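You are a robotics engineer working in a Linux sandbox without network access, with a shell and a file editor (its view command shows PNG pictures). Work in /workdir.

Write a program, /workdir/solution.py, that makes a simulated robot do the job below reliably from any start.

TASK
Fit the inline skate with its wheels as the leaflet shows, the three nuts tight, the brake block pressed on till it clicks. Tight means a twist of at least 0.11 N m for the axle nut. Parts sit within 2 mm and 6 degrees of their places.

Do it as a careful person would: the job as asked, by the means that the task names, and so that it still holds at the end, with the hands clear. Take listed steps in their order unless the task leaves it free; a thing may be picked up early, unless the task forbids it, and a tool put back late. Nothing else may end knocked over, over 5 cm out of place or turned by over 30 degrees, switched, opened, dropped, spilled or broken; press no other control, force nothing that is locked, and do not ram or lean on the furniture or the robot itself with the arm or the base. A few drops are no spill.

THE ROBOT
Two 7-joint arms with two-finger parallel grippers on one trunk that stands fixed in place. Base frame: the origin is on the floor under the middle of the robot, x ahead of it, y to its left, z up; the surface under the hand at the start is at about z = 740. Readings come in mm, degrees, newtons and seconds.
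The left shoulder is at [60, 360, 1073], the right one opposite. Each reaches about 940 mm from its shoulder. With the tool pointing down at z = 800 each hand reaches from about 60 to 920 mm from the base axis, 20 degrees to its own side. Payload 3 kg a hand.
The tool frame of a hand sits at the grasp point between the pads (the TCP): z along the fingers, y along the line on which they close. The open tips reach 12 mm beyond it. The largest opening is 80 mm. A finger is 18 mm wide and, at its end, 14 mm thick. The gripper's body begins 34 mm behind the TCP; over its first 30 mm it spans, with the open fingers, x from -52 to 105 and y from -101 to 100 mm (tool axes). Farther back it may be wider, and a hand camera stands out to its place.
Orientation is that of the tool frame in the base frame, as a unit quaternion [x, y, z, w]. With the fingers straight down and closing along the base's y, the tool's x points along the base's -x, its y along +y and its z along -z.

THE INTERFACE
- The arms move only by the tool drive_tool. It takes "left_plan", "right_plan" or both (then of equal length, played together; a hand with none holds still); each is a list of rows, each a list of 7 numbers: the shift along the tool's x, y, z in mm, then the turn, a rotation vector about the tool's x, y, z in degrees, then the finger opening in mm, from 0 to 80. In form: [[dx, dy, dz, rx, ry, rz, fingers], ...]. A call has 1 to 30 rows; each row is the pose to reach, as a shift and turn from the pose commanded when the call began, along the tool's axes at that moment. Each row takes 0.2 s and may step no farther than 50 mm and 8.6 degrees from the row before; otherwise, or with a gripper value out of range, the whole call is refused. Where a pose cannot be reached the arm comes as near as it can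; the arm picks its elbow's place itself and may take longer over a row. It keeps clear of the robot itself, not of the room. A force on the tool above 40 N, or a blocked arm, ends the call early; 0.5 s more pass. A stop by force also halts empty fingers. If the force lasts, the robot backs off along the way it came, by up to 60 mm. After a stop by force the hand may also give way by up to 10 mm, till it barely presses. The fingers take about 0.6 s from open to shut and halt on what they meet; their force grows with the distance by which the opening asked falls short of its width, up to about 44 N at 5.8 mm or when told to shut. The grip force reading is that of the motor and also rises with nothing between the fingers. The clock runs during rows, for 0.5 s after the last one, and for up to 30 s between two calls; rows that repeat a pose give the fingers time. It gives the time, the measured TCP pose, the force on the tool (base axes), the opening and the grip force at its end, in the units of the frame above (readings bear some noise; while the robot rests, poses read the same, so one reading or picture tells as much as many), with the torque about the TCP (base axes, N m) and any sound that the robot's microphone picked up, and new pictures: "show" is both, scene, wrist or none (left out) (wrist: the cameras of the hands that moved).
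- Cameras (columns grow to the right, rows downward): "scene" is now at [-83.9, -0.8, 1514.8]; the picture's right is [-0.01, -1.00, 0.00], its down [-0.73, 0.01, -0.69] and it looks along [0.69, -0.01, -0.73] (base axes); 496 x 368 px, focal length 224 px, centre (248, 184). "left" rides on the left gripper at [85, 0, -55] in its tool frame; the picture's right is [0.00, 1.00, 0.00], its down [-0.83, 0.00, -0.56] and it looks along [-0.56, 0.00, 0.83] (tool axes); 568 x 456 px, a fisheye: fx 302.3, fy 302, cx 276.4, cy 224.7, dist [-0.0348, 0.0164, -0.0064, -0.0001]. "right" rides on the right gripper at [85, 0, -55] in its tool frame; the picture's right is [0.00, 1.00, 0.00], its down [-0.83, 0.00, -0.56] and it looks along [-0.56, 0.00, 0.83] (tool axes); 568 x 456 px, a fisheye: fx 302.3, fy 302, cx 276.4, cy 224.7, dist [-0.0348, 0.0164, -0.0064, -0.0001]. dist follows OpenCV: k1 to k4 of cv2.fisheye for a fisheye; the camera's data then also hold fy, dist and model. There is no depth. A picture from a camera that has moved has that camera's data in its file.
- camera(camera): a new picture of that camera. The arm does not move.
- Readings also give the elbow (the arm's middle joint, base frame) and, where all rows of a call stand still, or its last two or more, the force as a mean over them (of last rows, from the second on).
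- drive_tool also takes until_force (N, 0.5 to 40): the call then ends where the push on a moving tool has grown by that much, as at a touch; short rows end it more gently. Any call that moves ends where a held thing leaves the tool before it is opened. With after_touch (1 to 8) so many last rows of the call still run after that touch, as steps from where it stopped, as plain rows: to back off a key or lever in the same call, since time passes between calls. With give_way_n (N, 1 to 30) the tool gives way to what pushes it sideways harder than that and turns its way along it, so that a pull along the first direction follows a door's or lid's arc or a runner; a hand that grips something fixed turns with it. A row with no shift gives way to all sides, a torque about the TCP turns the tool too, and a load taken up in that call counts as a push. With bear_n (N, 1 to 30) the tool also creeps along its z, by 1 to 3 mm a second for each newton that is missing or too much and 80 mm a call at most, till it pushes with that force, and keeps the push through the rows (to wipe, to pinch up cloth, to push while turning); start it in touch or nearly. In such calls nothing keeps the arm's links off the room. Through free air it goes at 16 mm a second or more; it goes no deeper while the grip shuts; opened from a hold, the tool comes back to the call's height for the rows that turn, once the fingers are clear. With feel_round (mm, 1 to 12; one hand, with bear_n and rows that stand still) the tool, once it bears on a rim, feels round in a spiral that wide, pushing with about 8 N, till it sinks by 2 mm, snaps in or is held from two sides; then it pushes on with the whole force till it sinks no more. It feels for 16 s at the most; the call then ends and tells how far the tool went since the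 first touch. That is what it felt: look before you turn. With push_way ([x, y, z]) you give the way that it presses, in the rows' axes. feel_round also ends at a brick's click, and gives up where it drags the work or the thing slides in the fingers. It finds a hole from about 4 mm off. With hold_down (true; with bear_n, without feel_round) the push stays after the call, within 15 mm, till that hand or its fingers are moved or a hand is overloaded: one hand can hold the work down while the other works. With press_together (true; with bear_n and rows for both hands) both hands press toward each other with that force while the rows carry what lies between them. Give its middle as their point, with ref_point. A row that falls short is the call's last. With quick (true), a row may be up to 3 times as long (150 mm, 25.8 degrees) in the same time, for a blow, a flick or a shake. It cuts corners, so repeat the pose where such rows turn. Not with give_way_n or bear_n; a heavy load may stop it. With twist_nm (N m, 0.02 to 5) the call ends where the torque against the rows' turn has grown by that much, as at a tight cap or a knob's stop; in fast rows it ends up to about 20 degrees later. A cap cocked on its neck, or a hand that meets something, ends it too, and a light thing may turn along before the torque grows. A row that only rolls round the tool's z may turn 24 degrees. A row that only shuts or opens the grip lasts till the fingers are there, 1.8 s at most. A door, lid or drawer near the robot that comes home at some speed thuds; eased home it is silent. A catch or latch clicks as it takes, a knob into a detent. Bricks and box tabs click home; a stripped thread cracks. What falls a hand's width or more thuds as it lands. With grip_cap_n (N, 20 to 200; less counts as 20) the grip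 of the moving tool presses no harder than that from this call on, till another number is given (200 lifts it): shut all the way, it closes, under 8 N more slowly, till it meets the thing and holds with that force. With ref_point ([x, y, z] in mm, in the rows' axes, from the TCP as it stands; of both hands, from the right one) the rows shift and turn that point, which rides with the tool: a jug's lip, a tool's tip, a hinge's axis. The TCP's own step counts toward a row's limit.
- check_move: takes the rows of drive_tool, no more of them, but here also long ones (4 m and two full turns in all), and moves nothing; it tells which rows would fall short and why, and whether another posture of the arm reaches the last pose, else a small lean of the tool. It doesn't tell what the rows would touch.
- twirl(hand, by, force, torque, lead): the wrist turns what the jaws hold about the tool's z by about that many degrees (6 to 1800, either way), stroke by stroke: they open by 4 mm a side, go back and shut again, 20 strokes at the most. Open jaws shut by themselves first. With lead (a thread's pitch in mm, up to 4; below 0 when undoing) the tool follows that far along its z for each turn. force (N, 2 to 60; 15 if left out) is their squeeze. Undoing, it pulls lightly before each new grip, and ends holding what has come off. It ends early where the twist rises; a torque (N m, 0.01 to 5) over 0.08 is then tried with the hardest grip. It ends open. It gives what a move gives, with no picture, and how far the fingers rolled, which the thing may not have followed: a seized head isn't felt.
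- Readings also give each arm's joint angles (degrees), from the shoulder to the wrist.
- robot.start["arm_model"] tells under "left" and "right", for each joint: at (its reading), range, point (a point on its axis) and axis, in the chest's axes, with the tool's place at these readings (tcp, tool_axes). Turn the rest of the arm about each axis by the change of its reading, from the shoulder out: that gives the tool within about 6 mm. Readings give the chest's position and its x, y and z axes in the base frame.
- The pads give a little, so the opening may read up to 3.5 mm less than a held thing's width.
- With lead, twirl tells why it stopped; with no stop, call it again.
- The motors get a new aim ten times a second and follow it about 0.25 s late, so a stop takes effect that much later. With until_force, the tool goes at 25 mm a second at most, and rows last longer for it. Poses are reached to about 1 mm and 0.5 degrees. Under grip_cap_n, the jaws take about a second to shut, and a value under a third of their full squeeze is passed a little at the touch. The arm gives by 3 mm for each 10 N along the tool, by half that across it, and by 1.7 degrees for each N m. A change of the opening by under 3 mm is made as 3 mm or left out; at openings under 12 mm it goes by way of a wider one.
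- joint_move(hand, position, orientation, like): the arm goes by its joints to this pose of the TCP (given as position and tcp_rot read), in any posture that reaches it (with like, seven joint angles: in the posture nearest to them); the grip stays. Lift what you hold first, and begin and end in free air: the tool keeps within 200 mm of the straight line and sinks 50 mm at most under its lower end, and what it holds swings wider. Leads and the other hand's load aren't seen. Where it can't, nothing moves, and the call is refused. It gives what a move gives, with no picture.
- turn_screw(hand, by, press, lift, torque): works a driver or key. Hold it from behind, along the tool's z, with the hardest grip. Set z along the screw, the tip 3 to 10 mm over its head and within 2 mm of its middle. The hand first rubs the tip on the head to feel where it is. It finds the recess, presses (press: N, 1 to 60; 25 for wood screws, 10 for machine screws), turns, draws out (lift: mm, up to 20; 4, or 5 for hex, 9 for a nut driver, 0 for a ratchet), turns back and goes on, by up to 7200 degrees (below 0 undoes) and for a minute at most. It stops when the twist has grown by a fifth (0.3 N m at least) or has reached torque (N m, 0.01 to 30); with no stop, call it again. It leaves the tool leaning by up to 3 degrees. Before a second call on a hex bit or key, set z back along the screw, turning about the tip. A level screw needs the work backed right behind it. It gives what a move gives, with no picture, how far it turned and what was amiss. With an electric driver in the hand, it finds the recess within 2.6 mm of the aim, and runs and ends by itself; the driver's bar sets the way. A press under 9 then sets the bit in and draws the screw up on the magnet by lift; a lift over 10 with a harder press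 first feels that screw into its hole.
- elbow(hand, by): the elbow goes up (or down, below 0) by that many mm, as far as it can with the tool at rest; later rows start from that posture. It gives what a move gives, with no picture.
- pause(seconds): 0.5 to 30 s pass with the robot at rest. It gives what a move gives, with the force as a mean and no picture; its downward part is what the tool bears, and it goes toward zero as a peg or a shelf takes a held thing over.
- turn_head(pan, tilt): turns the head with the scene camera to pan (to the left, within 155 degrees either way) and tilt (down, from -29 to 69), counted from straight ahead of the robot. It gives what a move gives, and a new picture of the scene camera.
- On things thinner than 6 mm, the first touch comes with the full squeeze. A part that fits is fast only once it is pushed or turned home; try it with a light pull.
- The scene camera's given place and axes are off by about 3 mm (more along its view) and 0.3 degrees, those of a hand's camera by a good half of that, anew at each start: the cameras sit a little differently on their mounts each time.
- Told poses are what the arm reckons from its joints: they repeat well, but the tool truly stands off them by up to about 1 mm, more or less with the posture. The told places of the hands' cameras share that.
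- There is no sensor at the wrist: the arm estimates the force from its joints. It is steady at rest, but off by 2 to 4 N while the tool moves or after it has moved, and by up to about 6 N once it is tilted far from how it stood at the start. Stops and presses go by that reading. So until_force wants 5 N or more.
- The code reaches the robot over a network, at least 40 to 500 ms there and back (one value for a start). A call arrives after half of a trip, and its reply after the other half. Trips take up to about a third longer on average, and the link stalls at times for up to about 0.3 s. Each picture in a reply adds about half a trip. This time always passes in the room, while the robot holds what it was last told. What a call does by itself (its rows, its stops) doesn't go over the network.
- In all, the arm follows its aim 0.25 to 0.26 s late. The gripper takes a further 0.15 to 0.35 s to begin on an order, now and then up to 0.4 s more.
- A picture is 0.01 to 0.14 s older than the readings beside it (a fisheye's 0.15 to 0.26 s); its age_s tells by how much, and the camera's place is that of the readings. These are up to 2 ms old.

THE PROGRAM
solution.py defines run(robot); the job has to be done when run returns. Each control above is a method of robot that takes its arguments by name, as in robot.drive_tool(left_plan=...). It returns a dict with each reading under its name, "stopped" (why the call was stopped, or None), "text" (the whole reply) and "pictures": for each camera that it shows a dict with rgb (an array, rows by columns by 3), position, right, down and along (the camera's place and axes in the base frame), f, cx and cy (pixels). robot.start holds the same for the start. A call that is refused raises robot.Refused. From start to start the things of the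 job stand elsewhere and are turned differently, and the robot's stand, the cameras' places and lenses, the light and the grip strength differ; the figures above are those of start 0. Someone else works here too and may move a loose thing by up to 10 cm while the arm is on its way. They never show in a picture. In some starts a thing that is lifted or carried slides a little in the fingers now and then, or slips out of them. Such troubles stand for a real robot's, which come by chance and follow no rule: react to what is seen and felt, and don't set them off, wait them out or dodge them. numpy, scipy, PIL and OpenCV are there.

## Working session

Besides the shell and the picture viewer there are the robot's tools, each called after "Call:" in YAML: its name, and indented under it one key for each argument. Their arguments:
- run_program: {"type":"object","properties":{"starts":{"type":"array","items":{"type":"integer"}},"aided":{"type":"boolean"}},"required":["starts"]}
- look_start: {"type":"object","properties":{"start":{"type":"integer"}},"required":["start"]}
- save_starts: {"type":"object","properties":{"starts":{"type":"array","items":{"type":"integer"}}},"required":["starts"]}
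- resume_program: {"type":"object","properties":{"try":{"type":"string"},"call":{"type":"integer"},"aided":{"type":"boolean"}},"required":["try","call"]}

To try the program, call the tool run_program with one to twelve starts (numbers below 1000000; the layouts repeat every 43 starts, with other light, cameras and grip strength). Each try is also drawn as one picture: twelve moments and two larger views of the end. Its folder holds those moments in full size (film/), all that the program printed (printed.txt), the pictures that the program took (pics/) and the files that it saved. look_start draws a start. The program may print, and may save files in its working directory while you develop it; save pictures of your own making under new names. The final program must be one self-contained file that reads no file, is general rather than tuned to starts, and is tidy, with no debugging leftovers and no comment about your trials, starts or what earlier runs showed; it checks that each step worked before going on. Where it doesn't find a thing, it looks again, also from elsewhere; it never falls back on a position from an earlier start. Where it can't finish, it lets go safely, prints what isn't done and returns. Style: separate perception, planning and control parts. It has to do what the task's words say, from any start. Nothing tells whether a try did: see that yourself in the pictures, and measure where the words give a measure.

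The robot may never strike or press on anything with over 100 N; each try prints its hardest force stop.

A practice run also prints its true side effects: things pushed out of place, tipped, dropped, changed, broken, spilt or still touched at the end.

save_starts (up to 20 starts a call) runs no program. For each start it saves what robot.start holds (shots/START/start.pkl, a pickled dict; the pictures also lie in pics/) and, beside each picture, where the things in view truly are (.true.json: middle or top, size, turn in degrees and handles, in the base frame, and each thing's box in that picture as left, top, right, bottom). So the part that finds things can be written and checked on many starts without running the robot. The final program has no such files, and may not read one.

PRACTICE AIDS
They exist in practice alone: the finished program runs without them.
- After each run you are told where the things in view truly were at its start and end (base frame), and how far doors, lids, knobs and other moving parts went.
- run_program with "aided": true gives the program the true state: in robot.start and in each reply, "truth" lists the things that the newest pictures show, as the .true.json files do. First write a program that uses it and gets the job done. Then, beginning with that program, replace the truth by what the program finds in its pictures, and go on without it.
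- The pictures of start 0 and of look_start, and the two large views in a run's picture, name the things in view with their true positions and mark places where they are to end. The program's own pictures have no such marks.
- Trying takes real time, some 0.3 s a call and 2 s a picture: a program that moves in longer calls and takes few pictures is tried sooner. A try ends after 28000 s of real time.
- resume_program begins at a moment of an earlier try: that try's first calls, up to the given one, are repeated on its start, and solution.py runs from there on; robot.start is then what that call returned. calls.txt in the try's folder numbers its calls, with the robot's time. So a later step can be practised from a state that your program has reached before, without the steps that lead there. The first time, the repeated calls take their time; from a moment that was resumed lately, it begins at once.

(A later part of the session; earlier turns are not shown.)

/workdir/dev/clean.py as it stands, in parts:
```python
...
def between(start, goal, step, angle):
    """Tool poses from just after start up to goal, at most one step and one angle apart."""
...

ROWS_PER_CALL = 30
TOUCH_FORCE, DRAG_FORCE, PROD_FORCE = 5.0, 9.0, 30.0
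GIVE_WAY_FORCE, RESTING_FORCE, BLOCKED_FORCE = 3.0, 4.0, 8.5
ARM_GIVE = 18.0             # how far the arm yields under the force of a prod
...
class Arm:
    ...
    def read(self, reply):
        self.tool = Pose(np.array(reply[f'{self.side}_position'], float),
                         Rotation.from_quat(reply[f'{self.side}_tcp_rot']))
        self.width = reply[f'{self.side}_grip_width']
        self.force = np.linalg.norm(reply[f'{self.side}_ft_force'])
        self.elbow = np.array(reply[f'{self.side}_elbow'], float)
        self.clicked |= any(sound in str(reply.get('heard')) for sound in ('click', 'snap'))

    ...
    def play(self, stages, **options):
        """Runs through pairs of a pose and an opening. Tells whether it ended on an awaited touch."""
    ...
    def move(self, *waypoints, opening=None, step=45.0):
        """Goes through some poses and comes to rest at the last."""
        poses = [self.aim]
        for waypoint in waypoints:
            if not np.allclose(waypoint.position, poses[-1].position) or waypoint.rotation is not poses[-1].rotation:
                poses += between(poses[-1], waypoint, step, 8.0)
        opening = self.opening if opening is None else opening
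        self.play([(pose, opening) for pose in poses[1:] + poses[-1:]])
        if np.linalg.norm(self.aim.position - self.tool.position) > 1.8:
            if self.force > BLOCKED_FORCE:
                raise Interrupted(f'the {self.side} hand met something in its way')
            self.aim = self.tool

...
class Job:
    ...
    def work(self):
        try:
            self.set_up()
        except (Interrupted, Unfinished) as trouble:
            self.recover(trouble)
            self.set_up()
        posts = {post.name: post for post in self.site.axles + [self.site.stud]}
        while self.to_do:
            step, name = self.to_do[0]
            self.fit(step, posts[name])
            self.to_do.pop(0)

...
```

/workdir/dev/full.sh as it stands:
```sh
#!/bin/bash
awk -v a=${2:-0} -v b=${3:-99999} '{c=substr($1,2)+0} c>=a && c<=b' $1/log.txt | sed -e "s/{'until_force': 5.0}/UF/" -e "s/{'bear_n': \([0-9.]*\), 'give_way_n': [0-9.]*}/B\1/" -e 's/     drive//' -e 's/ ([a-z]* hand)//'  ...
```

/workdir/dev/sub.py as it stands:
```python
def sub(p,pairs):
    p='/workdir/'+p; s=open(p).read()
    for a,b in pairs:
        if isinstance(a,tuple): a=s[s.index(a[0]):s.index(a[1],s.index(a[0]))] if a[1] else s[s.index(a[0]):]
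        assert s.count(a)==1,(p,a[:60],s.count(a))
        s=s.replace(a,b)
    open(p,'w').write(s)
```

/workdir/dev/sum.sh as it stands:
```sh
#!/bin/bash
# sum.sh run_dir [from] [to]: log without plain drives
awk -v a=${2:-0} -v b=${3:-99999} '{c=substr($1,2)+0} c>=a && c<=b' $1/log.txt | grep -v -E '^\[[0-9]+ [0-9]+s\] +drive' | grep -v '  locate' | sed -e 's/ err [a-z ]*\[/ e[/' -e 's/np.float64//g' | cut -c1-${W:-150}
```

Call:
run_program:
  starts: [107,113,115,116,222,229,261,262,263,264,265,266]
  aided: true

```text
start 107: the program ran to its end; ended at 1482 s after 764 calls; force stops 0; side effects: none; picture: runs/038_start107/film.png
truly, at the start (base frame, mm): wheel bearing middle [645.0, 125.0, 763.0], turned -90.0 degrees; wheel bearing middle [705.0, 125.0, 763.0], turned -90.0 degrees; bearing spacer middle [765.0, 125.0, 765.0], turned -90.0 degrees; skate wheel middle [786.0, -536.0, 762.0], turned 151.0 degrees; axle washer middle [825.0, 125.0, 765.0], turned -90.0 degrees; wheel bearing middle [645.0, 190.0, 763.0], turned -90.0 degrees; wheel bearing middle [705.0, 190.0, 763.0], turned -90.0 degrees; bearing spacer middle [765.0, 190.0, 765.0], turned -90.0 degrees; skate wheel middle [903.0, -314.0, 764.0], turned 119.0 degrees; axle washer middle [825.0, 190.0, 765.0], turned -90.0 degrees; wheel bearing middle [645.0, 255.0, 763.0], turned -90.0 degrees; wheel bearing middle [705.0, 255.0, 763.0], turned -90.0 degrees; bearing spacer middle [765.0, 255.0, 765.0], turned -90.0 degrees; skate wheel middle [797.0, -423.0, 764.0], turned 119.0 degrees; axle washer middle [825.0, 255.0, 765.0], turned -90.0 degrees; frame plate middle [645.0, -90.0, 764.0], turned -90.0 degrees
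truly, at the end (base frame, mm): skate wheel middle [750.0, -19.0, 802.0], turned 9.0 degrees; axle washer middle [829.0, 125.0, 765.0], turned -90.0 degrees; skate wheel middle [750.0, -179.0, 802.0], turned 88.0 degrees; axle washer middle [750.0, -99.0, 820.0], turned -90.0 degrees; skate wheel middle [750.0, -99.0, 802.0], turned 119.0 degrees; axle washer middle [829.0, 255.0, 765.0], turned -90.0 degrees; frame plate middle [750.0, -100.0, 817.0], turned -90.0 degrees; axle nut middle [591.0, -422.0, 748.0], turned 1.0 degrees; axle nut middle [744.0, -333.0, 760.0], turned 77.0 degrees; axle nut middle [664.0, -380.0, 760.0], turned 40.0 degrees; brake block middle [664.0, -471.0, 764.0], turned -70.0 degrees
Trying again, as the test let the plate fall
Stopped, as the development stop was reached.
Not done: washer on the toe axle, washer on the heel axle, nut on the middle axle, nut on the toe axle, nut on the heel axle, brake block on the brake stud.
calls 764 robot time 1481.7 real min 38.2

start 113: the program ran to its end; ended at 934 s after 506 calls; force stops 0; side effects: none; picture: runs/038_start113/film.png
truly, at the start (base frame, mm): wheel bearing middle [495.0, 225.0, 763.0], turned -90.0 degrees; wheel bearing middle [555.0, 225.0, 763.0], turned -90.0 degrees; bearing spacer middle [615.0, 225.0, 765.0], turned -90.0 degrees; skate wheel middle [697.0, -206.0, 764.0], turned 150.0 degrees; axle washer middle [675.0, 225.0, 765.0], turned -90.0 degrees; wheel bearing middle [495.0, 290.0, 763.0], turned -90.0 degrees; wheel bearing middle [555.0, 290.0, 763.0], turned -90.0 degrees; bearing spacer middle [615.0, 290.0, 765.0], turned -90.0 degrees; skate wheel middle [566.0, -307.0, 764.0], turned 74.0 degrees; axle washer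 middle [675.0, 290.0, 765.0], turned -90.0 degrees; wheel bearing middle [495.0, 355.0, 763.0], turned -90.0 degrees; wheel bearing middle [555.0, 355.0, 763.0], turned -90.0 degrees; bearing spacer middle [615.0, 355.0, 765.0], turned -90.0 degrees; skate wheel middle [676.0, -399.0, 764.0], turned -145.0 degrees; axle washer middle [675.0, 355.0, 765.0], turned -90.0 degrees; frame plate middle [495.0, 10.0, 764.0], turned -90.0 degrees
truly, at the end (base frame, mm): skate wheel middle [599.0, 80.0, 802.0], turned 179.0 degrees; axle washer middle [677.0, 226.0, 765.0], turned -90.0 degrees; skate wheel middle [599.0, -79.0, 802.0], turned 59.0 degrees; axle washer middle [600.0, 0.0, 820.0], turned -89.0 degrees; skate wheel middle [599.0, 0.0, 802.0], turned -145.0 degrees; axle washer middle [677.0, 356.0, 765.0], turned -90.0 degrees; frame plate middle [600.0, 0.0, 817.0], turned -90.0 degrees; axle nut middle [469.0, -398.0, 760.0], turned 105.0 degrees; axle nut middle [555.0, -219.0, 760.0], turned 107.0 degrees; axle nut middle [657.0, -313.0, 760.0], turned 14.0 degrees; brake block middle [554.0, -386.0, 764.0], turned 146.0 degrees; blue football shirt middle [816.0, 550.0, 782.0], its own corners (two of the hem, then the upper outer ends) [[752.0, 557.0, 746.0], [831.0, 574.0, 745.0], [844.0, 476.0, 770.0], [761.0, 601.0, 745.0]], the middle of its top edge [909.0, 490.0, 746.0], 15% lying open
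Trying again, as the test let the plate fall
Stopped, as the development stop was reached.
Not done: washer on the toe axle, washer on the heel axle, nut on the middle axle, nut on the toe axle, nut on the heel axle, brake block on the brake stud.
calls 506 robot time 933.4 real min 28.5

start 115: the program ran to its end; ended at 1135 s after 699 calls; force stops 0; side effects: none; picture: runs/038_start115/film.png
truly, at the start (base frame, mm): wheel bearing middle [645.0, 175.0, 763.0], turned -90.0 degrees; wheel bearing middle [705.0, 175.0, 763.0], turned -90.0 degrees; bearing spacer middle [765.0, 175.0, 765.0], turned -90.0 degrees; skate wheel middle [840.0, -249.0, 764.0], turned 44.0 degrees; axle washer middle [825.0, 175.0, 765.0], turned -90.0 degrees; wheel bearing middle [645.0, 240.0, 763.0], turned -90.0 degrees; wheel bearing middle [705.0, 240.0, 763.0], turned -90.0 degrees; bearing spacer middle [765.0, 240.0, 765.0], turned -90.0 degrees; skate wheel middle [891.0, -363.0, 764.0], turned 26.0 degrees; axle washer middle [825.0, 240.0, 765.0], turned -90.0 degrees; wheel bearing middle [645.0, 305.0, 763.0], turned -90.0 degrees; wheel bearing middle [705.0, 305.0, 763.0], turned -90.0 degrees; bearing spacer middle [765.0, 305.0, 765.0], turned -90.0 degrees; skate wheel middle [794.0, -402.0, 764.0], turned -19.0 degrees; axle washer middle [825.0, 305.0, 765.0], turned -90.0 degrees; frame plate middle [645.0, -40.0, 764.0], turned -90.0 degrees
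truly, at the end (base frame, mm): skate wheel middle [746.0, -129.0, 802.0], turned -16.0 degrees; axle washer middle [825.0, 176.0, 765.0], turned -90.0 degrees; skate wheel middle [746.0, 31.0, 802.0], turned 27.0 degrees; axle washer middle [746.0, -50.0, 820.0], turned -90.0 degrees; skate wheel middle [746.0, -49.0, 802.0], turned -18.0 degrees; axle washer middle [825.0, 306.0, 765.0], turned -90.0 degrees; frame plate middle [747.0, -50.0, 817.0], turned -90.0 degrees; axle nut middle [680.0, -208.0, 760.0], turned -23.0 degrees; axle nut middle [728.0, -337.0, 760.0], turned 17.0 degrees; axle nut middle [662.0, -264.0, 760.0], turned -136.0 degrees; brake block middle [719.0, -434.0, 764.0], turned 38.0 degrees
Trying again, as the test let the plate fall
Stopped, as the development stop was reached.
Not done: washer on the toe axle, washer on the heel axle, nut on the middle axle, nut on the toe axle, nut on the heel axle, brake block on the brake stud.
calls 699 robot time 1134.8 real min 32.2

start 116: the program ran to its end; ended at 960 s after 576 calls; force stops 0; side effects: none; picture: runs/038_start116/film.png
truly, at the start (base frame, mm): wheel bearing middle [595.0, 75.0, 763.0], turned -90.0 degrees; wheel bearing middle [655.0, 75.0, 763.0], turned -90.0 degrees; bearing spacer middle [715.0, 75.0, 765.0], turned -90.0 degrees; skate wheel middle [688.0, -342.0, 764.0], turned -19.0 degrees; axle washer middle [775.0, 75.0, 765.0], turned -90.0 degrees; wheel bearing middle [595.0, 140.0, 763.0], turned -90.0 degrees; wheel bearing middle [655.0, 140.0, 763.0], turned -90.0 degrees; bearing spacer middle [715.0, 140.0, 765.0], turned -90.0 degrees; skate wheel middle [680.0, -429.0, 764.0], turned 10.0 degrees; axle washer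 middle [775.0, 140.0, 765.0], turned -90.0 degrees; wheel bearing middle [595.0, 205.0, 763.0], turned -90.0 degrees; wheel bearing middle [655.0, 205.0, 763.0], turned -90.0 degrees; bearing spacer middle [715.0, 205.0, 765.0], turned -90.0 degrees; skate wheel middle [713.0, -527.0, 764.0], turned 28.0 degrees; axle washer middle [775.0, 205.0, 765.0], turned -90.0 degrees; frame plate middle [595.0, -140.0, 764.0], turned -90.0 degrees
truly, at the end (base frame, mm): skate wheel middle [698.0, -70.0, 802.0], turned -49.0 degrees; axle washer middle [777.0, 76.0, 765.0], turned -90.0 degrees; skate wheel middle [699.0, -230.0, 802.0], turned -19.0 degrees; axle washer middle [699.0, -150.0, 820.0], turned -94.0 degrees; skate wheel middle [699.0, -150.0, 802.0], turned 28.0 degrees; axle washer middle [776.0, 206.0, 765.0], turned -90.0 degrees; frame plate middle [698.0, -150.0, 817.0], turned -90.0 degrees; axle nut middle [887.0, -422.0, 760.0], turned 147.0 degrees; axle nut middle [613.0, -410.0, 763.0], turned -90.0 degrees; axle nut middle [755.0, -418.0, 760.0], turned 44.0 degrees; brake block middle [815.0, -477.0, 764.0], turned 133.0 degrees
Trying again, as the test let the plate fall
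Stopped, as the development stop was reached.
Not done: washer on the toe axle, washer on the heel axle, nut on the middle axle, nut on the toe axle, nut on the heel axle, brake block on the brake stud.
calls 576 robot time 960.4 real min 28.5

start 222: the program ran to its end; ended at 1144 s after 672 calls; force stops 0; side effects: none; picture: runs/038_start222/film.png
truly, at the start (base frame, mm): wheel bearing middle [645.0, 175.0, 763.0], turned -90.0 degrees; wheel bearing middle [705.0, 175.0, 763.0], turned -90.0 degrees; bearing spacer middle [765.0, 175.0, 765.0], turned -90.0 degrees; skate wheel middle [771.0, -254.0, 764.0], turned 29.0 degrees; axle washer middle [825.0, 175.0, 765.0], turned -90.0 degrees; wheel bearing middle [645.0, 240.0, 763.0], turned -90.0 degrees; wheel bearing middle [705.0, 240.0, 763.0], turned -90.0 degrees; bearing spacer middle [765.0, 240.0, 765.0], turned -90.0 degrees; skate wheel middle [818.0, -345.0, 764.0], turned -85.0 degrees; axle washer middle [825.0, 240.0, 765.0], turned -90.0 degrees; wheel bearing middle [645.0, 305.0, 763.0], turned -90.0 degrees; wheel bearing middle [705.0, 305.0, 763.0], turned -90.0 degrees; bearing spacer middle [765.0, 305.0, 765.0], turned -90.0 degrees; skate wheel middle [805.0, -435.0, 764.0], turned -90.0 degrees; axle washer middle [825.0, 305.0, 765.0], turned -90.0 degrees; frame plate middle [645.0, -40.0, 764.0], turned -90.0 degrees
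truly, at the end (base frame, mm): skate wheel middle [748.0, 30.0, 802.0], turned -16.0 degrees; axle washer middle [826.0, 175.0, 765.0], turned -90.0 degrees; skate wheel middle [748.0, -129.0, 802.0], turned -85.0 degrees; axle washer middle [748.0, -49.0, 820.0], turned -87.0 degrees; skate wheel middle [748.0, -49.0, 802.0], turned -120.0 degrees; axle washer middle [826.0, 305.0, 765.0], turned -90.0 degrees; frame plate middle [748.0, -49.0, 817.0], turned -90.0 degrees; axle nut middle [927.0, -237.0, 760.0], turned 143.0 degrees; axle nut middle [747.0, -386.0, 760.0], turned 104.0 degrees; axle nut middle [900.0, -428.0, 760.0], turned -140.0 degrees; brake block middle [667.0, -287.0, 764.0], turned 70.0 degrees
Trying again, as the test let the plate fall
Stopped, as the development stop was reached.
Not done: washer on the toe axle, washer on the heel axle, nut on the middle axle, nut on the toe axle, nut on the heel axle, brake block on the brake stud.
calls 672 robot time 1143.9 real min 31.4

start 229: the program ran to its end; ended at 970 s after 541 calls; force stops 0; side effects: none; picture: runs/038_start229/film.png
truly, at the start (base frame, mm): wheel bearing middle [495.0, 75.0, 763.0], turned -90.0 degrees; wheel bearing middle [555.0, 75.0, 763.0], turned -90.0 degrees; bearing spacer middle [615.0, 75.0, 765.0], turned -90.0 degrees; skate wheel middle [465.0, -502.0, 764.0], turned -11.0 degrees; axle washer middle [675.0, 75.0, 765.0], turned -90.0 degrees; wheel bearing middle [495.0, 140.0, 763.0], turned -90.0 degrees; wheel bearing middle [555.0, 140.0, 763.0], turned -90.0 degrees; bearing spacer middle [615.0, 140.0, 765.0], turned -90.0 degrees; skate wheel middle [698.0, -448.0, 764.0], turned -34.0 degrees; axle washer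 middle [675.0, 140.0, 765.0], turned -90.0 degrees; wheel bearing middle [495.0, 205.0, 763.0], turned -90.0 degrees; wheel bearing middle [555.0, 205.0, 763.0], turned -90.0 degrees; bearing spacer middle [615.0, 205.0, 765.0], turned -90.0 degrees; skate wheel middle [634.0, -569.0, 764.0], turned -164.0 degrees; axle washer middle [675.0, 205.0, 765.0], turned -90.0 degrees; frame plate middle [495.0, -140.0, 764.0], turned -90.0 degrees
truly, at the end (base frame, mm): skate wheel middle [598.0, -151.0, 802.0], turned -11.0 degrees; axle washer middle [676.0, 75.0, 765.0], turned -90.0 degrees; skate wheel middle [598.0, -71.0, 802.0], turned -34.0 degrees; axle washer middle [599.0, -150.0, 820.0], turned -112.0 degrees; skate wheel middle [599.0, -230.0, 802.0], turned -162.0 degrees; axle washer middle [676.0, 205.0, 765.0], turned -90.0 degrees; frame plate middle [598.0, -150.0, 817.0], turned -90.0 degrees; axle nut middle [643.0, -315.0, 760.0], turned 56.0 degrees; axle nut middle [572.0, -561.0, 760.0], turned -161.0 degrees; axle nut middle [625.0, -475.0, 760.0], turned 55.0 degrees; brake block middle [753.0, -557.0, 764.0], turned 78.0 degrees; blue football shirt middle [816.0, 400.0, 782.0], its own corners (two of the hem, then the upper outer ends) [[752.0, 408.0, 746.0], [831.0, 425.0, 745.0], [844.0, 327.0, 770.0], [761.0, 451.0, 745.0]], the middle of its top edge [908.0, 340.0, 746.0], 15% lying open
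Trying again, as the test let the plate fall
Stopped, as the development stop was reached.
Not done: washer on the toe axle, washer on the heel axle, nut on the middle axle, nut on the toe axle, nut on the heel axle, brake block on the brake stud.
calls 541 robot time 969.8 real min 29.3

start 261: the program ran to its end; ended at 1110 s after 614 calls; force stops 0; side effects: none; picture: runs/038_start261/film.png
truly, at the start (base frame, mm): wheel bearing middle [595.0, 175.0, 763.0], turned -90.0 degrees; wheel bearing middle [655.0, 175.0, 763.0], turned -90.0 degrees; bearing spacer middle [715.0, 175.0, 765.0], turned -90.0 degrees; skate wheel middle [700.0, -247.0, 764.0], turned 16.0 degrees; axle washer middle [775.0, 175.0, 765.0], turned -90.0 degrees; wheel bearing middle [595.0, 240.0, 763.0], turned -90.0 degrees; wheel bearing middle [655.0, 240.0, 763.0], turned -90.0 degrees; bearing spacer middle [715.0, 240.0, 765.0], turned -90.0 degrees; skate wheel middle [792.0, -422.0, 764.0], turned -117.0 degrees; axle washer middle [775.0, 240.0, 765.0], turned -90.0 degrees; wheel bearing middle [595.0, 305.0, 763.0], turned -90.0 degrees; wheel bearing middle [655.0, 305.0, 763.0], turned -90.0 degrees; bearing spacer middle [715.0, 305.0, 765.0], turned -90.0 degrees; skate wheel middle [681.0, -393.0, 764.0], turned -3.0 degrees; axle washer middle [775.0, 305.0, 765.0], turned -90.0 degrees; frame plate middle [595.0, -40.0, 764.0], turned -90.0 degrees
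truly, at the end (base frame, mm): skate wheel middle [699.0, 30.0, 802.0], turned -27.0 degrees; axle washer middle [778.0, 176.0, 765.0], turned -90.0 degrees; skate wheel middle [699.0, -130.0, 802.0], turned -117.0 degrees; axle washer middle [699.0, -49.0, 819.0], turned -90.0 degrees; skate wheel middle [699.0, -49.0, 802.0], turned -4.0 degrees; axle washer middle [777.0, 306.0, 765.0], turned -90.0 degrees; frame plate middle [700.0, -49.0, 816.0], turned -90.0 degrees; axle nut middle [586.0, -428.0, 760.0], turned 80.0 degrees; axle nut middle [718.0, -327.0, 760.0], turned 135.0 degrees; axle nut middle [830.0, -342.0, 760.0], turned -111.0 degrees; brake block middle [671.0, -473.0, 764.0], turned -71.0 degrees
Trying again, as the test let the plate fall
Stopped, as the development stop was reached.
Not done: washer on the toe axle, washer on the heel axle, nut on the middle axle, nut on the toe axle, nut on the heel axle, brake block on the brake stud.
calls 614 robot time 1110.2 real min 31.1

start 262: the program ran to its end; ended at 883 s after 548 calls; force stops 0; side effects: none; picture: runs/038_start262/film.png
truly, at the start (base frame, mm): wheel bearing middle [495.0, 175.0, 763.0], turned -90.0 degrees; wheel bearing middle [555.0, 175.0, 763.0], turned -90.0 degrees; bearing spacer middle [615.0, 175.0, 765.0], turned -90.0 degrees; skate wheel middle [441.0, -298.0, 760.0], turned -16.0 degrees; axle washer middle [675.0, 175.0, 765.0], turned -90.0 degrees; wheel bearing middle [495.0, 240.0, 763.0], turned -90.0 degrees; wheel bearing middle [555.0, 240.0, 763.0], turned -90.0 degrees; bearing spacer middle [615.0, 240.0, 765.0], turned -90.0 degrees; skate wheel middle [750.0, -275.0, 764.0], turned 36.0 degrees; axle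 washer middle [675.0, 240.0, 765.0], turned -90.0 degrees; wheel bearing middle [495.0, 305.0, 763.0], turned -90.0 degrees; wheel bearing middle [555.0, 305.0, 763.0], turned -90.0 degrees; bearing spacer middle [615.0, 305.0, 765.0], turned -90.0 degrees; skate wheel middle [717.0, -393.0, 764.0], turned 65.0 degrees; axle washer middle [675.0, 305.0, 765.0], turned -90.0 degrees; frame plate middle [495.0, -40.0, 764.0], turned -90.0 degrees
truly, at the end (base frame, mm): skate wheel middle [598.0, 30.0, 802.0], turned -18.0 degrees; axle washer middle [677.0, 175.0, 765.0], turned -90.0 degrees; skate wheel middle [598.0, -130.0, 802.0], turned 35.0 degrees; axle washer middle [599.0, -50.0, 819.0], turned -91.0 degrees; skate wheel middle [598.0, -50.0, 802.0], turned 63.0 degrees; axle washer middle [677.0, 305.0, 765.0], turned -90.0 degrees; frame plate middle [599.0, -51.0, 816.0], turned -90.0 degrees; axle nut middle [546.0, -255.0, 760.0], turned -105.0 degrees; axle nut middle [580.0, -322.0, 760.0], turned 136.0 degrees; axle nut middle [581.0, -436.0, 760.0], turned 122.0 degrees; brake block middle [590.0, -375.0, 764.0], turned -112.0 degrees; blue football shirt middle [816.0, 500.0, 782.0], its own corners (two of the hem, then the upper outer ends) [[752.0, 507.0, 746.0], [831.0, 524.0, 745.0], [844.0, 426.0, 770.0], [761.0, 551.0, 745.0]], the middle of its top edge [909.0, 440.0, 746.0], 15% lying open
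Trying again, as the test let the plate fall
Stopped, as the development stop was reached.
Not done: washer on the toe axle, washer on the heel axle, nut on the middle axle, nut on the toe axle, nut on the heel axle, brake block on the brake stud.
calls 548 robot time 883.0 real min 27.9

start 263: the program ran to its end; ended at 837 s after 509 calls; force stops 0; side effects: none; picture: runs/038_start263/film.png
truly, at the start (base frame, mm): wheel bearing middle [595.0, 225.0, 763.0], turned -90.0 degrees; wheel bearing middle [655.0, 225.0, 763.0], turned -90.0 degrees; bearing spacer middle [715.0, 225.0, 765.0], turned -90.0 degrees; skate wheel middle [556.0, -231.0, 764.0], turned 90.0 degrees; axle washer middle [775.0, 225.0, 765.0], turned -90.0 degrees; wheel bearing middle [595.0, 290.0, 763.0], turned -90.0 degrees; wheel bearing middle [655.0, 290.0, 763.0], turned -90.0 degrees; bearing spacer middle [715.0, 290.0, 765.0], turned -90.0 degrees; skate wheel middle [802.0, -300.0, 764.0], turned -112.0 degrees; axle washer middle [775.0, 290.0, 765.0], turned -90.0 degrees; wheel bearing middle [595.0, 355.0, 763.0], turned -90.0 degrees; wheel bearing middle [655.0, 355.0, 763.0], turned -90.0 degrees; bearing spacer middle [715.0, 355.0, 765.0], turned -90.0 degrees; skate wheel middle [704.0, -394.0, 764.0], turned -175.0 degrees; axle washer middle [775.0, 355.0, 765.0], turned -90.0 degrees; frame plate middle [595.0, 10.0, 764.0], turned -90.0 degrees
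truly, at the end (base frame, mm): skate wheel middle [696.0, 0.0, 802.0], turned 90.0 degrees; axle washer middle [775.0, 225.0, 765.0], turned -90.0 degrees; skate wheel middle [696.0, 80.0, 802.0], turned -112.0 degrees; axle washer middle [696.0, 0.0, 819.0], turned -106.0 degrees; skate wheel middle [697.0, -80.0, 802.0], turned -175.0 degrees; axle washer middle [775.0, 355.0, 765.0], turned -90.0 degrees; frame plate middle [697.0, 1.0, 816.0], turned -90.0 degrees; axle nut middle [678.0, -176.0, 760.0], turned 170.0 degrees; axle nut middle [848.0, -385.0, 760.0], turned -54.0 degrees; axle nut middle [642.0, -322.0, 760.0], turned 46.0 degrees; brake block middle [699.0, -223.0, 764.0], turned 166.0 degrees
Trying again, as the plate slipped out of the right hand
Stopped, as the development stop was reached.
Not done: washer on the toe axle, washer on the heel axle, nut on the middle axle, nut on the toe axle, nut on the heel axle, brake block on the brake stud.
calls 509 robot time 836.7 real min 25.3

start 264: the program ran to its end; ended at 965 s after 534 calls; force stops 0; side effects: none; picture: runs/038_start264/film.png
truly, at the start (base frame, mm): wheel bearing middle [545.0, 225.0, 763.0], turned -90.0 degrees; wheel bearing middle [605.0, 225.0, 763.0], turned -90.0 degrees; bearing spacer middle [665.0, 225.0, 765.0], turned -90.0 degrees; skate wheel middle [765.0, -178.0, 764.0], turned 107.0 degrees; axle washer middle [725.0, 225.0, 765.0], turned -90.0 degrees; wheel bearing middle [545.0, 290.0, 763.0], turned -90.0 degrees; wheel bearing middle [605.0, 290.0, 763.0], turned -90.0 degrees; bearing spacer middle [665.0, 290.0, 765.0], turned -90.0 degrees; skate wheel middle [785.0, -316.0, 764.0], turned 165.0 degrees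; axle washer middle [725.0, 290.0, 765.0], turned -90.0 degrees; wheel bearing middle [545.0, 355.0, 763.0], turned -90.0 degrees; wheel bearing middle [605.0, 355.0, 763.0], turned -90.0 degrees; bearing spacer middle [665.0, 355.0, 765.0], turned -90.0 degrees; skate wheel middle [681.0, -308.0, 764.0], turned 135.0 degrees; axle washer middle [725.0, 355.0, 765.0], turned -90.0 degrees; frame plate middle [545.0, 10.0, 764.0], turned -90.0 degrees
truly, at the end (base frame, mm): skate wheel middle [650.0, 80.0, 802.0], turned 33.0 degrees; axle washer middle [728.0, 226.0, 765.0], turned -90.0 degrees; skate wheel middle [649.0, -80.0, 802.0], turned 136.0 degrees; axle washer middle [650.0, 1.0, 820.0], turned -90.0 degrees; skate wheel middle [649.0, 0.0, 802.0], turned 135.0 degrees; axle washer middle [728.0, 356.0, 765.0], turned -90.0 degrees; frame plate middle [649.0, 1.0, 817.0], turned -90.0 degrees; axle nut middle [516.0, -159.0, 760.0], turned 147.0 degrees; axle nut middle [565.0, -419.0, 760.0], turned -127.0 degrees; axle nut middle [675.0, -394.0, 760.0], turned 73.0 degrees; brake block middle [659.0, -218.0, 764.0], turned 166.0 degrees
Trying again, as the test let the plate fall
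Stopped, as the development stop was reached.
Not done: washer on the toe axle, washer on the heel axle, nut on the middle axle, nut on the toe axle, nut on the heel axle, brake block on the brake stud.
calls 534 robot time 964.7 real min 28.6

start 265: the program ran to its end; ended at 1292 s after 678 calls; force stops 0; side effects: none; picture: runs/038_start265/film.png
truly, at the start (base frame, mm): wheel bearing middle [645.0, 175.0, 763.0], turned -90.0 degrees; wheel bearing middle [705.0, 175.0, 763.0], turned -90.0 degrees; bearing spacer middle [765.0, 175.0, 765.0], turned -90.0 degrees; skate wheel middle [771.0, -254.0, 764.0], turned 29.0 degrees; axle washer middle [825.0, 175.0, 765.0], turned -90.0 degrees; wheel bearing middle [645.0, 240.0, 763.0], turned -90.0 degrees; wheel bearing middle [705.0, 240.0, 763.0], turned -90.0 degrees; bearing spacer middle [765.0, 240.0, 765.0], turned -90.0 degrees; skate wheel middle [818.0, -345.0, 764.0], turned -85.0 degrees; axle washer middle [825.0, 240.0, 765.0], turned -90.0 degrees; wheel bearing middle [645.0, 305.0, 763.0], turned -90.0 degrees; wheel bearing middle [705.0, 305.0, 763.0], turned -90.0 degrees; bearing spacer middle [765.0, 305.0, 765.0], turned -90.0 degrees; skate wheel middle [805.0, -435.0, 764.0], turned -90.0 degrees; axle washer middle [825.0, 305.0, 765.0], turned -90.0 degrees; frame plate middle [645.0, -40.0, 764.0], turned -90.0 degrees
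truly, at the end (base frame, mm): skate wheel middle [749.0, 30.0, 802.0], turned -16.0 degrees; axle washer middle [826.0, 176.0, 765.0], turned -90.0 degrees; skate wheel middle [749.0, -130.0, 802.0], turned -84.0 degrees; axle washer middle [749.0, -50.0, 820.0], turned -88.0 degrees; skate wheel middle [749.0, -50.0, 802.0], turned -103.0 degrees; axle washer middle [826.0, 306.0, 765.0], turned -90.0 degrees; frame plate middle [749.0, -50.0, 817.0], turned -90.0 degrees; axle nut middle [928.0, -237.0, 760.0], turned 143.0 degrees; axle nut middle [749.0, -386.0, 760.0], turned 104.0 degrees; axle nut middle [902.0, -427.0, 760.0], turned -140.0 degrees; brake block middle [669.0, -287.0, 764.0], turned 70.0 degrees
Trying again, as the test let the plate fall
Stopped, as the development stop was reached.
Not done: washer on the toe axle, washer on the heel axle, nut on the middle axle, nut on the toe axle, nut on the heel axle, brake block on the brake stud.
calls 678 robot time 1291.7 real min 35.6

start 266: the program ran to its end; ended at 918 s after 528 calls; force stops 0; side effects: none; picture: runs/038_start266/film.png
truly, at the start (base frame, mm): wheel bearing middle [495.0, 125.0, 763.0], turned -90.0 degrees; wheel bearing middle [555.0, 125.0, 763.0], turned -90.0 degrees; bearing spacer middle [615.0, 125.0, 765.0], turned -90.0 degrees; skate wheel middle [775.0, -303.0, 764.0], turned -20.0 degrees; axle washer middle [675.0, 125.0, 765.0], turned -90.0 degrees; wheel bearing middle [495.0, 190.0, 763.0], turned -90.0 degrees; wheel bearing middle [555.0, 190.0, 763.0], turned -90.0 degrees; bearing spacer middle [615.0, 190.0, 765.0], turned -90.0 degrees; skate wheel middle [682.0, -370.0, 764.0], turned 16.0 degrees; axle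 washer middle [675.0, 190.0, 765.0], turned -90.0 degrees; wheel bearing middle [495.0, 255.0, 763.0], turned -90.0 degrees; wheel bearing middle [555.0, 255.0, 763.0], turned -90.0 degrees; bearing spacer middle [615.0, 255.0, 765.0], turned -90.0 degrees; skate wheel middle [526.0, -487.0, 764.0], turned 68.0 degrees; axle washer middle [675.0, 255.0, 765.0], turned -90.0 degrees; frame plate middle [495.0, -90.0, 764.0], turned -90.0 degrees
truly, at the end (base frame, mm): skate wheel middle [598.0, -180.0, 802.0], turned -20.0 degrees; axle washer middle [677.0, 125.0, 765.0], turned -90.0 degrees; skate wheel middle [598.0, -100.0, 802.0], turned 15.0 degrees; axle washer middle [597.0, -100.0, 820.0], turned -90.0 degrees; skate wheel middle [598.0, -20.0, 802.0], turned 82.0 degrees; axle washer middle [676.0, 255.0, 765.0], turned -90.0 degrees; frame plate middle [598.0, -100.0, 816.0], turned -90.0 degrees; axle nut middle [602.0, -262.0, 760.0], turned 142.0 degrees; axle nut middle [619.0, -529.0, 760.0], turned -31.0 degrees; axle nut middle [682.0, -480.0, 760.0], turned 83.0 degrees; brake block middle [610.0, -334.0, 764.0], turned -63.0 degrees; blue football shirt middle [816.0, 450.0, 782.0], its own corners (two of the hem, then the upper outer ends) [[752.0, 458.0, 746.0], [831.0, 475.0, 745.0], [844.0, 377.0, 770.0], [761.0, 501.0, 745.0]], the middle of its top edge [908.0, 390.0, 746.0], 15% lying open
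Trying again, as the test let the plate fall
Stopped, as the development stop was reached.
Not done: washer on the toe axle, washer on the heel axle, nut on the middle axle, nut on the toe axle, nut on the heel axle, brake block on the brake stud.
calls 528 robot time 917.6 real min 26.9
```

```bash
cd /workdir; for s in 107 113 115 116 222 229 261 262 263 264 265 266; do f=runs/038_start$s/log.txt; echo "$s: slides $(grep -c ' slide ' $f) setdowns $(grep -c plan_set_down $f) pickfail $(grep -c 'ok=False h.* open' $f) tryfail $(grep -c 'try_on.*ok=False' $f) plate tries: $(grep 'try_on plate' $f | sed -e 's/.*ok=//' -e 's/ (seat.*//' | tr '\n' ';' | cut -c1-80) $(grep -B12 'try_on plate' $f | grep check_load | tail -1 | sed -e 's/.*err frame plate//')"; done; grep -h 'try_on.*ok=False' runs/038*/log.txt | sed -e 's/.*try_on //' -e 's/ ok.*//' | sort | uniq -c
```

```text
107: slides 1 setdowns 9 pickfail 0 tryfail 0 plate tries: True height -16.9;  [-0.1 -0.4 -0.8] tilt 0 
113: slides 1 setdowns 0 pickfail 0 tryfail 0 plate tries: True height -16.4;  [ 0.3 -0.7  0.3] tilt 0 
115: slides 1 setdowns 8 pickfail 0 tryfail 0 plate tries: True height -16.7;  [-0.   0.7  1.8] tilt 1 
116: slides 1 setdowns 2 pickfail 0 tryfail 1 plate tries: True height -16.7;  [-0.1  0.   0.5] tilt 0 
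222: slides 2 setdowns 7 pickfail 1 tryfail 0 plate tries: True height -17.0;  [ 0.1 -0.2 -0.1] tilt 0 
229: slides 2 setdowns 0 pickfail 0 tryfail 0 plate tries: True height -17.2;  [-0.4 -0.2  0.7] tilt 0 
261: slides 2 setdowns 3 pickfail 0 tryfail 0 plate tries: True height -17.1;  [-0.5  0.2  0.5] tilt 1 
262: slides 1 setdowns 1 pickfail 0 tryfail 0 plate tries: True height -17.2;  [-0.5 -1.1  0.1] tilt 0 
263: slides 0 setdowns 0 pickfail 1 tryfail 0 plate tries: True height -16.3;  [-0.1  0.4  0.9] tilt 1 
264: slides 1 setdowns 0 pickfail 0 tryfail 0 plate tries: True height -16.7;  [ 0.6 -0.  -0.1] tilt 0 
265: slides 1 setdowns 8 pickfail 0 tryfail 0 plate tries: True height -16.6;  [-0.1  0.4  0.6] tilt 1 
266: slides 2 setdowns 0 pickfail 0 tryfail 1 plate tries: True height -16.9;  [ 0.  -0.1  1.7] tilt 0 
      1 lower bearing
      1 upper bearing
```

```bash
cd /workdir; n=$(grep '===== plate' runs/038_start107/log.txt | head -1 | sed -e 's/^\[//' -e 's/ .*//'); dev/sum.sh runs/038_start107 $n | grep -v recognise | cut -c1-140 | head -40
```

```text
[618 1196s] ===== plate middle axle real 30 min
[631 1223s] check_load views 1 load [25.23  0.02  8.53] tilt 0.1 yaw -0.3 w 30.9 e[-0.4 -0.5 -0.3] tilt 0 
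[631 1223s] pick plate right ok=True h90 t7 open 46 exact True rel 0 cost 10.5 
[632 1225s] DROP at [ 27.3  20.1 111.3]
[633 1227s] PRINT Trying again, as the test let the plate fall
[639 1236s] detect plate wanted 1: [([39.6, 20.1, 2.0], 0)] (4.3s cpu)
[657 1284s] detect plate wanted 1: [([40.9, 115.6, 2.0], 0)] (4.1s cpu)
[657 1284s] slide plate from [40.1 20.4  2.1] tilt 0 by [  0. 100.   0.] h-0 t18 (4.3s cpu)
[668 1308s] check_load views 1 load [-46.71  -0.34   9.  ] tilt 0.4 yaw 1.0 w 30.9 e[0.1 1.6 0.9] tilt 0 
[668 1308s] pick plate left ok=True h-89 t0 open 46 exact False rel 0 cost 36.2 
[668 1308s] plan_set_down [-24.9 237.7  12.1] h-90 t0 
[689 1348s] check_load views 1 load [-25.29  -0.33   8.26] tilt 0.5 yaw -0.7 w 31.0 e[-0.3 -0.8 -1.2] tilt 1 
[689 1348s] pick plate right ok=True h90 t7 open 46 exact True rel 0 cost 0.2 
[697 1359s] measure_post middle axle views 2 reach 4 sup 0.78 tip [103.9 -10.3  80.7] 
[697 1359s] measure_post toe axle views 2 reach 4 sup 0.85 tip [103.3 -90.3  81.2] 
[697 1359s] measure_post heel axle views 2 reach 4 sup 0.51 tip [104.3  69.2  80.7] 
[701 1365s] check_load views 1 load [-25.31  -0.3    8.25] tilt 0.6 yaw -0.7 w 30.9 e[-0.1 -0.4 -0.8] tilt 0 
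[709 1380s] try_on plate ok=True height -16.9 (seat -16.5) 
[715 1394s] proud plate -1.0 
[716 1395s] ===== washer middle axle real 35 min
[720 1399s] measure_post middle axle views 2 reach 4 sup 0.60 tip [104.6 -10.2  79.7] 
[731 1420s] check_load views 1 load [ 0.32 -0.05 10.19] tilt 0.0 yaw 0.0 w 16.8 e[-0.4  0.6  0.5] tilt 0 
[731 1420s] pick washer left ok=True h-0 t0 open 32 exact False rel 0 cost 26.5 
[731 1420s] plan_set_down [ 15.3 150.1  12. ] h-0 t0 
[752 1458s] check_load views 1 load [ 0.35 -0.02 10.46] tilt 0.2 yaw -0.1 w 16.8 e[-1.3  0.1 -0.2] tilt 0 
[752 1458s] pick washer right ok=True h-0 t0 open 32 exact True rel 0 cost 0.3 
[761 1474s] try_on washer ok=True height -13.1 (seat -13.6) 
[762 1476s] ===== washer toe axle real 38 min
[762 1476s] PRINT Stopped, as the development stop was reached.
[764 1482s] PRINT Not done: washer on the toe axle, washer on the heel axle, nut on the middle axle, nut on the toe axle, nut on the heel ax
```

```bash
cd /workdir; for s in 222 263; do f=runs/038_start$s/log.txt; n=$(grep 'ok=False h.* open' $f | head -1 | sed -e 's/^\[//' -e 's/ .*//'); echo "== $s"; dev/full.sh runs/038_start$s $((n-8)) $((n+22)) | grep -v -E '\] [lr] [0-9]+  \[' | cut -c1-160; dev/full.sh runs/038_start$s $((n-4)) $((n)) | cut -c1-120| grep -E '\] [lr] [0-9]+'; done; for s in 116 266; do grep -A14 'try_on.*ok=False' runs/038_start$s/log.txt | grep -v drive | cut -c1-150;  grep -B25 'try_on.*ok=False' runs/038_start$s/log.txt | grep -E 'check_load|measure' | cut -c1-150; done
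```

```text
== 222
[306 527s] recognise wheel views 2 [ 160.  -395.    12.3] tilt 0.0 sup 0.61 n 116 err skate wheel [-0.5  0.1 -0. ] tilt 0 
[311 535s] r 15 UF [ 804.3 -434.9  786. ] h15.1 t0.3 w 73.6 F [ 2. -1.  1.] e12 row 7: TOUCH 
[312 536s] pick wheel right ok=False h15 t0 open 74 exact True rel 0 cost 0.8 
[316 540s] recognise wheel views 2 [ 160.2 -395.2   12.7] tilt 0.0 sup 0.67 n 115 err skate wheel [-0.3 -0.2  0.4] tilt 0 
[319 548s] r 15 UF [ 804.9 -434.7  769.8] h29.8 t0.2 w 73.6 F [ 0. -2.  1.] e14  
[322 551s] check_load views 1 load [-0.09 -0.06  6.01] tilt 0.0 yaw -0.3 w 58.7 err skate wheel [-0.1 -0.5  0.1] tilt 0 
[322 551s] pick wheel right ok=True h30 t0 open 74 exact True rel 0 cost 1.3 
[331 568s] r 15 UF [746.8 -50.  814.1] h-0.0 t0.3 w 58.7 F [ 0. -2.  2.] e11 row 14: TOUCH 
[332 570s] r 8 B10 [747.1 -49.7 809.4] h-0.0 t0.2 w 58.7 F [-1. -1.  8.] e10  
[333 572s] r 8 B10 [747.  -49.6 809.4] h-0.0 t0.2 w 58.7 F [-1. -2.  9.] e10  
[334 574s] r 5 B4.0 [746.8 -49.7 809.4] h0.0 t0.5 w 58.7 F [ 0. -1.  4.] e10  
[334 574s] try_on wheel ok=True height -30.1 (seat -31.3) 
[308 530s] r 2  [ 804.3 -434.7  795.2] h14.8 t0.1 w 73.6 F [-1.  0.  1.] e12  
[309 532s] r 3  [ 804.9 -435.5  795. ] h15.1 t0.1 w 73.6 F [-0. -1. -0.] e12  
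[310 533s] r 3  [ 804.8 -434.9  795.2] h15.1 t0.3 w 73.6 F [-2. -1.  0.] e12  
[311 535s] r 15 UF [ 804.3 -434.9  786. ] h15.1 t0.3 w 73.6 F [ 2. -1.  1.] e12 row 7: TOUCH 
[312 536s] r 2  [ 805.2 -434.8  828.4] h15.1 t0.2 w 73.6 F [-1. -2. -0.] e11  
== 263
[471 776s] recognise washer views 2 [180.1 280.2  12.9] tilt 0.0 sup 0.74 n 72 err axle washer [-0.3 -0.   0. ] tilt 0 
[477 785s] l 7 UF [774.2 290.4 778. ] h-0.0 t0.1 w 31.6 F [-1.  1. -0.] e2 row 6: TOUCH 
[478 786s] pick washer left ok=False h-0 t0 open 32 exact True rel 0 cost 0.2 
[482 790s] recognise washer views 2 [180.2 280.3  12.9] tilt 0.0 sup 0.80 n 72 err axle washer [-0.2  0.1  0. ] tilt 0 
[488 799s] l 7 UF [774.7 289.8 773.8] h15.1 t0.4 w 31.6 F [ 0.  0. -0.] e0  
[491 802s] check_load views 1 load [-0.09  0.08  8.76] tilt 0.0 yaw -0.1 w 16.2 err axle washer [-0.7 -0.1  0.1] tilt 0 
[491 802s] pick washer left ok=True h15 t0 open 32 exact True rel 0 cost 0.7 
[499 816s] l 9 UF [696.1   0.3 830.6] h-0.1 t0.1 w 16.2 F [0. 1. 2.] e4 row 9: TOUCH 
[500 818s] l 8 B6 [696.5   0.  830.5] h-0.1 t0.1 w 16.2 F [-1.  2.  6.] e4  
[474 781s] l 3  [774.8 289.4 786. ] h0.2 t0.3 w 31.6 F [-0.  1. -2.] e3  
[475 782s] l 3  [775.1 290.2 787. ] h-0.5 t0.0 w 31.6 F [ 1.  1. -1.] e2  
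[476 783s] l 3  [774.5 290.  786. ] h-0.0 t0.1 w 31.6 F [-0.  2. -4.] e3  
[477 785s] l 7 UF [774.2 290.4 778. ] h-0.0 t0.1 w 31.6 F [-1.  1. -0.] e2 row 6: TOUCH 
[478 786s] l 2  [774.4 289.9 804.3] h-0.0 t0.0 w 31.6 F [ 0.  0. -1.] e3  
[366 608s] try_on upper bearing ok=False height 6.4 (seat -22.7) 
[370 611s] measure_post middle axle views 2 reach 4 sup 0.55 tip [103.3  -8.8  81.6] 
[370 611s] check_load views 2 load [-2.46 -0.05  9.5 ] tilt 0.3 yaw -0.3 w 21.1 err wheel bearing [ 2.4 -0.1 -0.7] tilt 1 
[377 621s] try_on upper bearing ok=True height -11.8 (seat -22.7) 
[343 560s] measure_post middle axle views 2 reach 4 sup 0.65 tip [102.8  -8.8  82.6] 
[359 598s] check_load views 1 load [-2.49 -0.11  9.5 ] tilt 0.0 yaw -0.0 w 21.1 err wheel bearing [ 1.8  0.5 -0.8] tilt 0 
[66 124s] try_on lower bearing ok=False height 6.5 (seat -39.7) 
[70 127s] measure_post middle axle views 2 reach 4 sup 0.77 tip [101.  -10.1  81.8] 
[70 127s] check_load views 2 load [0.26 0.03 9.61] tilt 0.0 yaw -0.1 w 20.7 err wheel bearing [-0.5 -0.7  0.6] tilt 0 
[73 133s] try_on lower bearing ok=True height -18.8 (seat -39.7) 
[49 91s] measure_post middle axle views 2 reach 4 sup 0.75 tip [101.1 -10.   81.8] 
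[60 113s] check_load views 1 load [0.27 0.01 9.61] tilt 0.0 yaw -0.1 w 20.7 err wheel bearing [-0.3 -0.1  0.9] tilt 0 
```

```bash
cd /workdir; cat > /tmp/e5.py <<'E'
exec(open('/workdir/dev/sub.py').read())
sub('src/g_control.py',[
("""        opening = self.opening if opening is None else opening
        self.play([(pose, opening) for pose in poses[1:] + poses[-1:]])
""","""        if len(poses) > 1 and poses[-2].position[2] - poses[-1].position[2] > LANDING_STEP:
            poses[-1:] = between(poses[-2], poses[-1], LANDING_STEP, 8.0)
        opening = self.opening if opening is None else opening
        self.play([(pose, opening) for pose in poses[1:] + poses[-1:]])
"""),
("ROWS_PER_CALL = 30\n","ROWS_PER_CALL = 30\nLANDING_STEP = 13.0         # a way down ends in rows no longer than this\n")])
sub('src/h_job.py',[
("""            except (Interrupted, Unfinished) as trouble:
                print(f'The {arm.side} hand could not withdraw""","""            except (Interrupted, Unfinished, self.robot.Refused) as trouble:
                print(f'The {arm.side} hand could not withdraw""")])
E
python3 /tmp/e5.py; dev/build.sh; cat > dev/lint.py <<'E'
import ast,re,collections
src=open('/workdir/dev/clean.py').read(); tree=ast.parse(src)
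for i,l in enumerate(src.splitlines(),1):
    if len(l)>120: print('long',i,len(l),l.strip()[:70])
words=collections.Counter(re.findall(r'[A-Za-z_]\w*',src))
for n in ast.walk(tree):
    if isinstance(n,(ast.FunctionDef,ast.ClassDef)) and words[n.name]<2 and not n.name.startswith('__') and n.name!='run': print('unused def',n.name)
    if isinstance(n,ast.Name) and isinstance(n.ctx,ast.Store) and words[n.id]<2: print('unused name',n.id)
    if isinstance(n,ast.FunctionDef):
        st={x.id for x in ast.walk(n) if isinstance(x,ast.Name) and isinstance(x.ctx,ast.Store)}|{a.arg for a in n.args.args}
        ld={x.id for x in ast.walk(n) if isinstance(x,ast.Name) and isinstance(x.ctx,ast.Load)}
        for v in st-ld-{'_','self'}: print('unused local',n.name,v)
glob={x.id for n in tree.body if isinstance(n,(ast.Assign,ast.AugAssign)) for x in ast.walk(n) if isinstance(x,ast.Name) and isinstance(x.ctx,ast.Store) and x.id.isupper()}|{n.name for n in tree.body if isinstance(n,(ast.FunctionDef,ast.ClassDef))}
for n in ast.walk(tree):
    if isinstance(n,ast.FunctionDef):
        for v in ({x.id for x in ast.walk(n) if isinstance(x,ast.Name) and isinstance(x.ctx,ast.Store)}|{a.arg for a in n.args.args})&glob: print('shadow',n.name,v)
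E
python3 dev/lint.py
```

```text
1821 /workdir/solution.py
long 197 124 PLATE_END = [vec(x, y, 2) for x, y in ((15.8, 87.2), (13.1, 93.7), (6.
long 481 125 scores = [sum(trace.scores(pose, batch) for trace in traces) for batch
long 583 123 points = pose.to_world(np.vstack([circle(np.mean(kind.patch), 0.0, 12)
long 935 121 tight = [height for height in heights if site.clearance(tool.to_world(
long 1106 124 rotations = [facing_down(yaw, pitch) for yaw in wrist_yaw(side, site.k
long 1475 121 top = self.feel_surface(arm, Pose(plate.pose.to_world(UP * (TIP + PLAT
long 1485 121 views.append(self.view_from(arm, plan_viewpoint(self.site, arm.side, t
long 1499 122 views = [self.view_from(arm, plan_viewpoint(site, arm.side, tool, hand
long 1685 124 tools = list(plan_views(self.site, arm.side, post.tip.position, facing
unused name FINGER_HALF_WIDTH
shadow outline run
shadow offsets between
```

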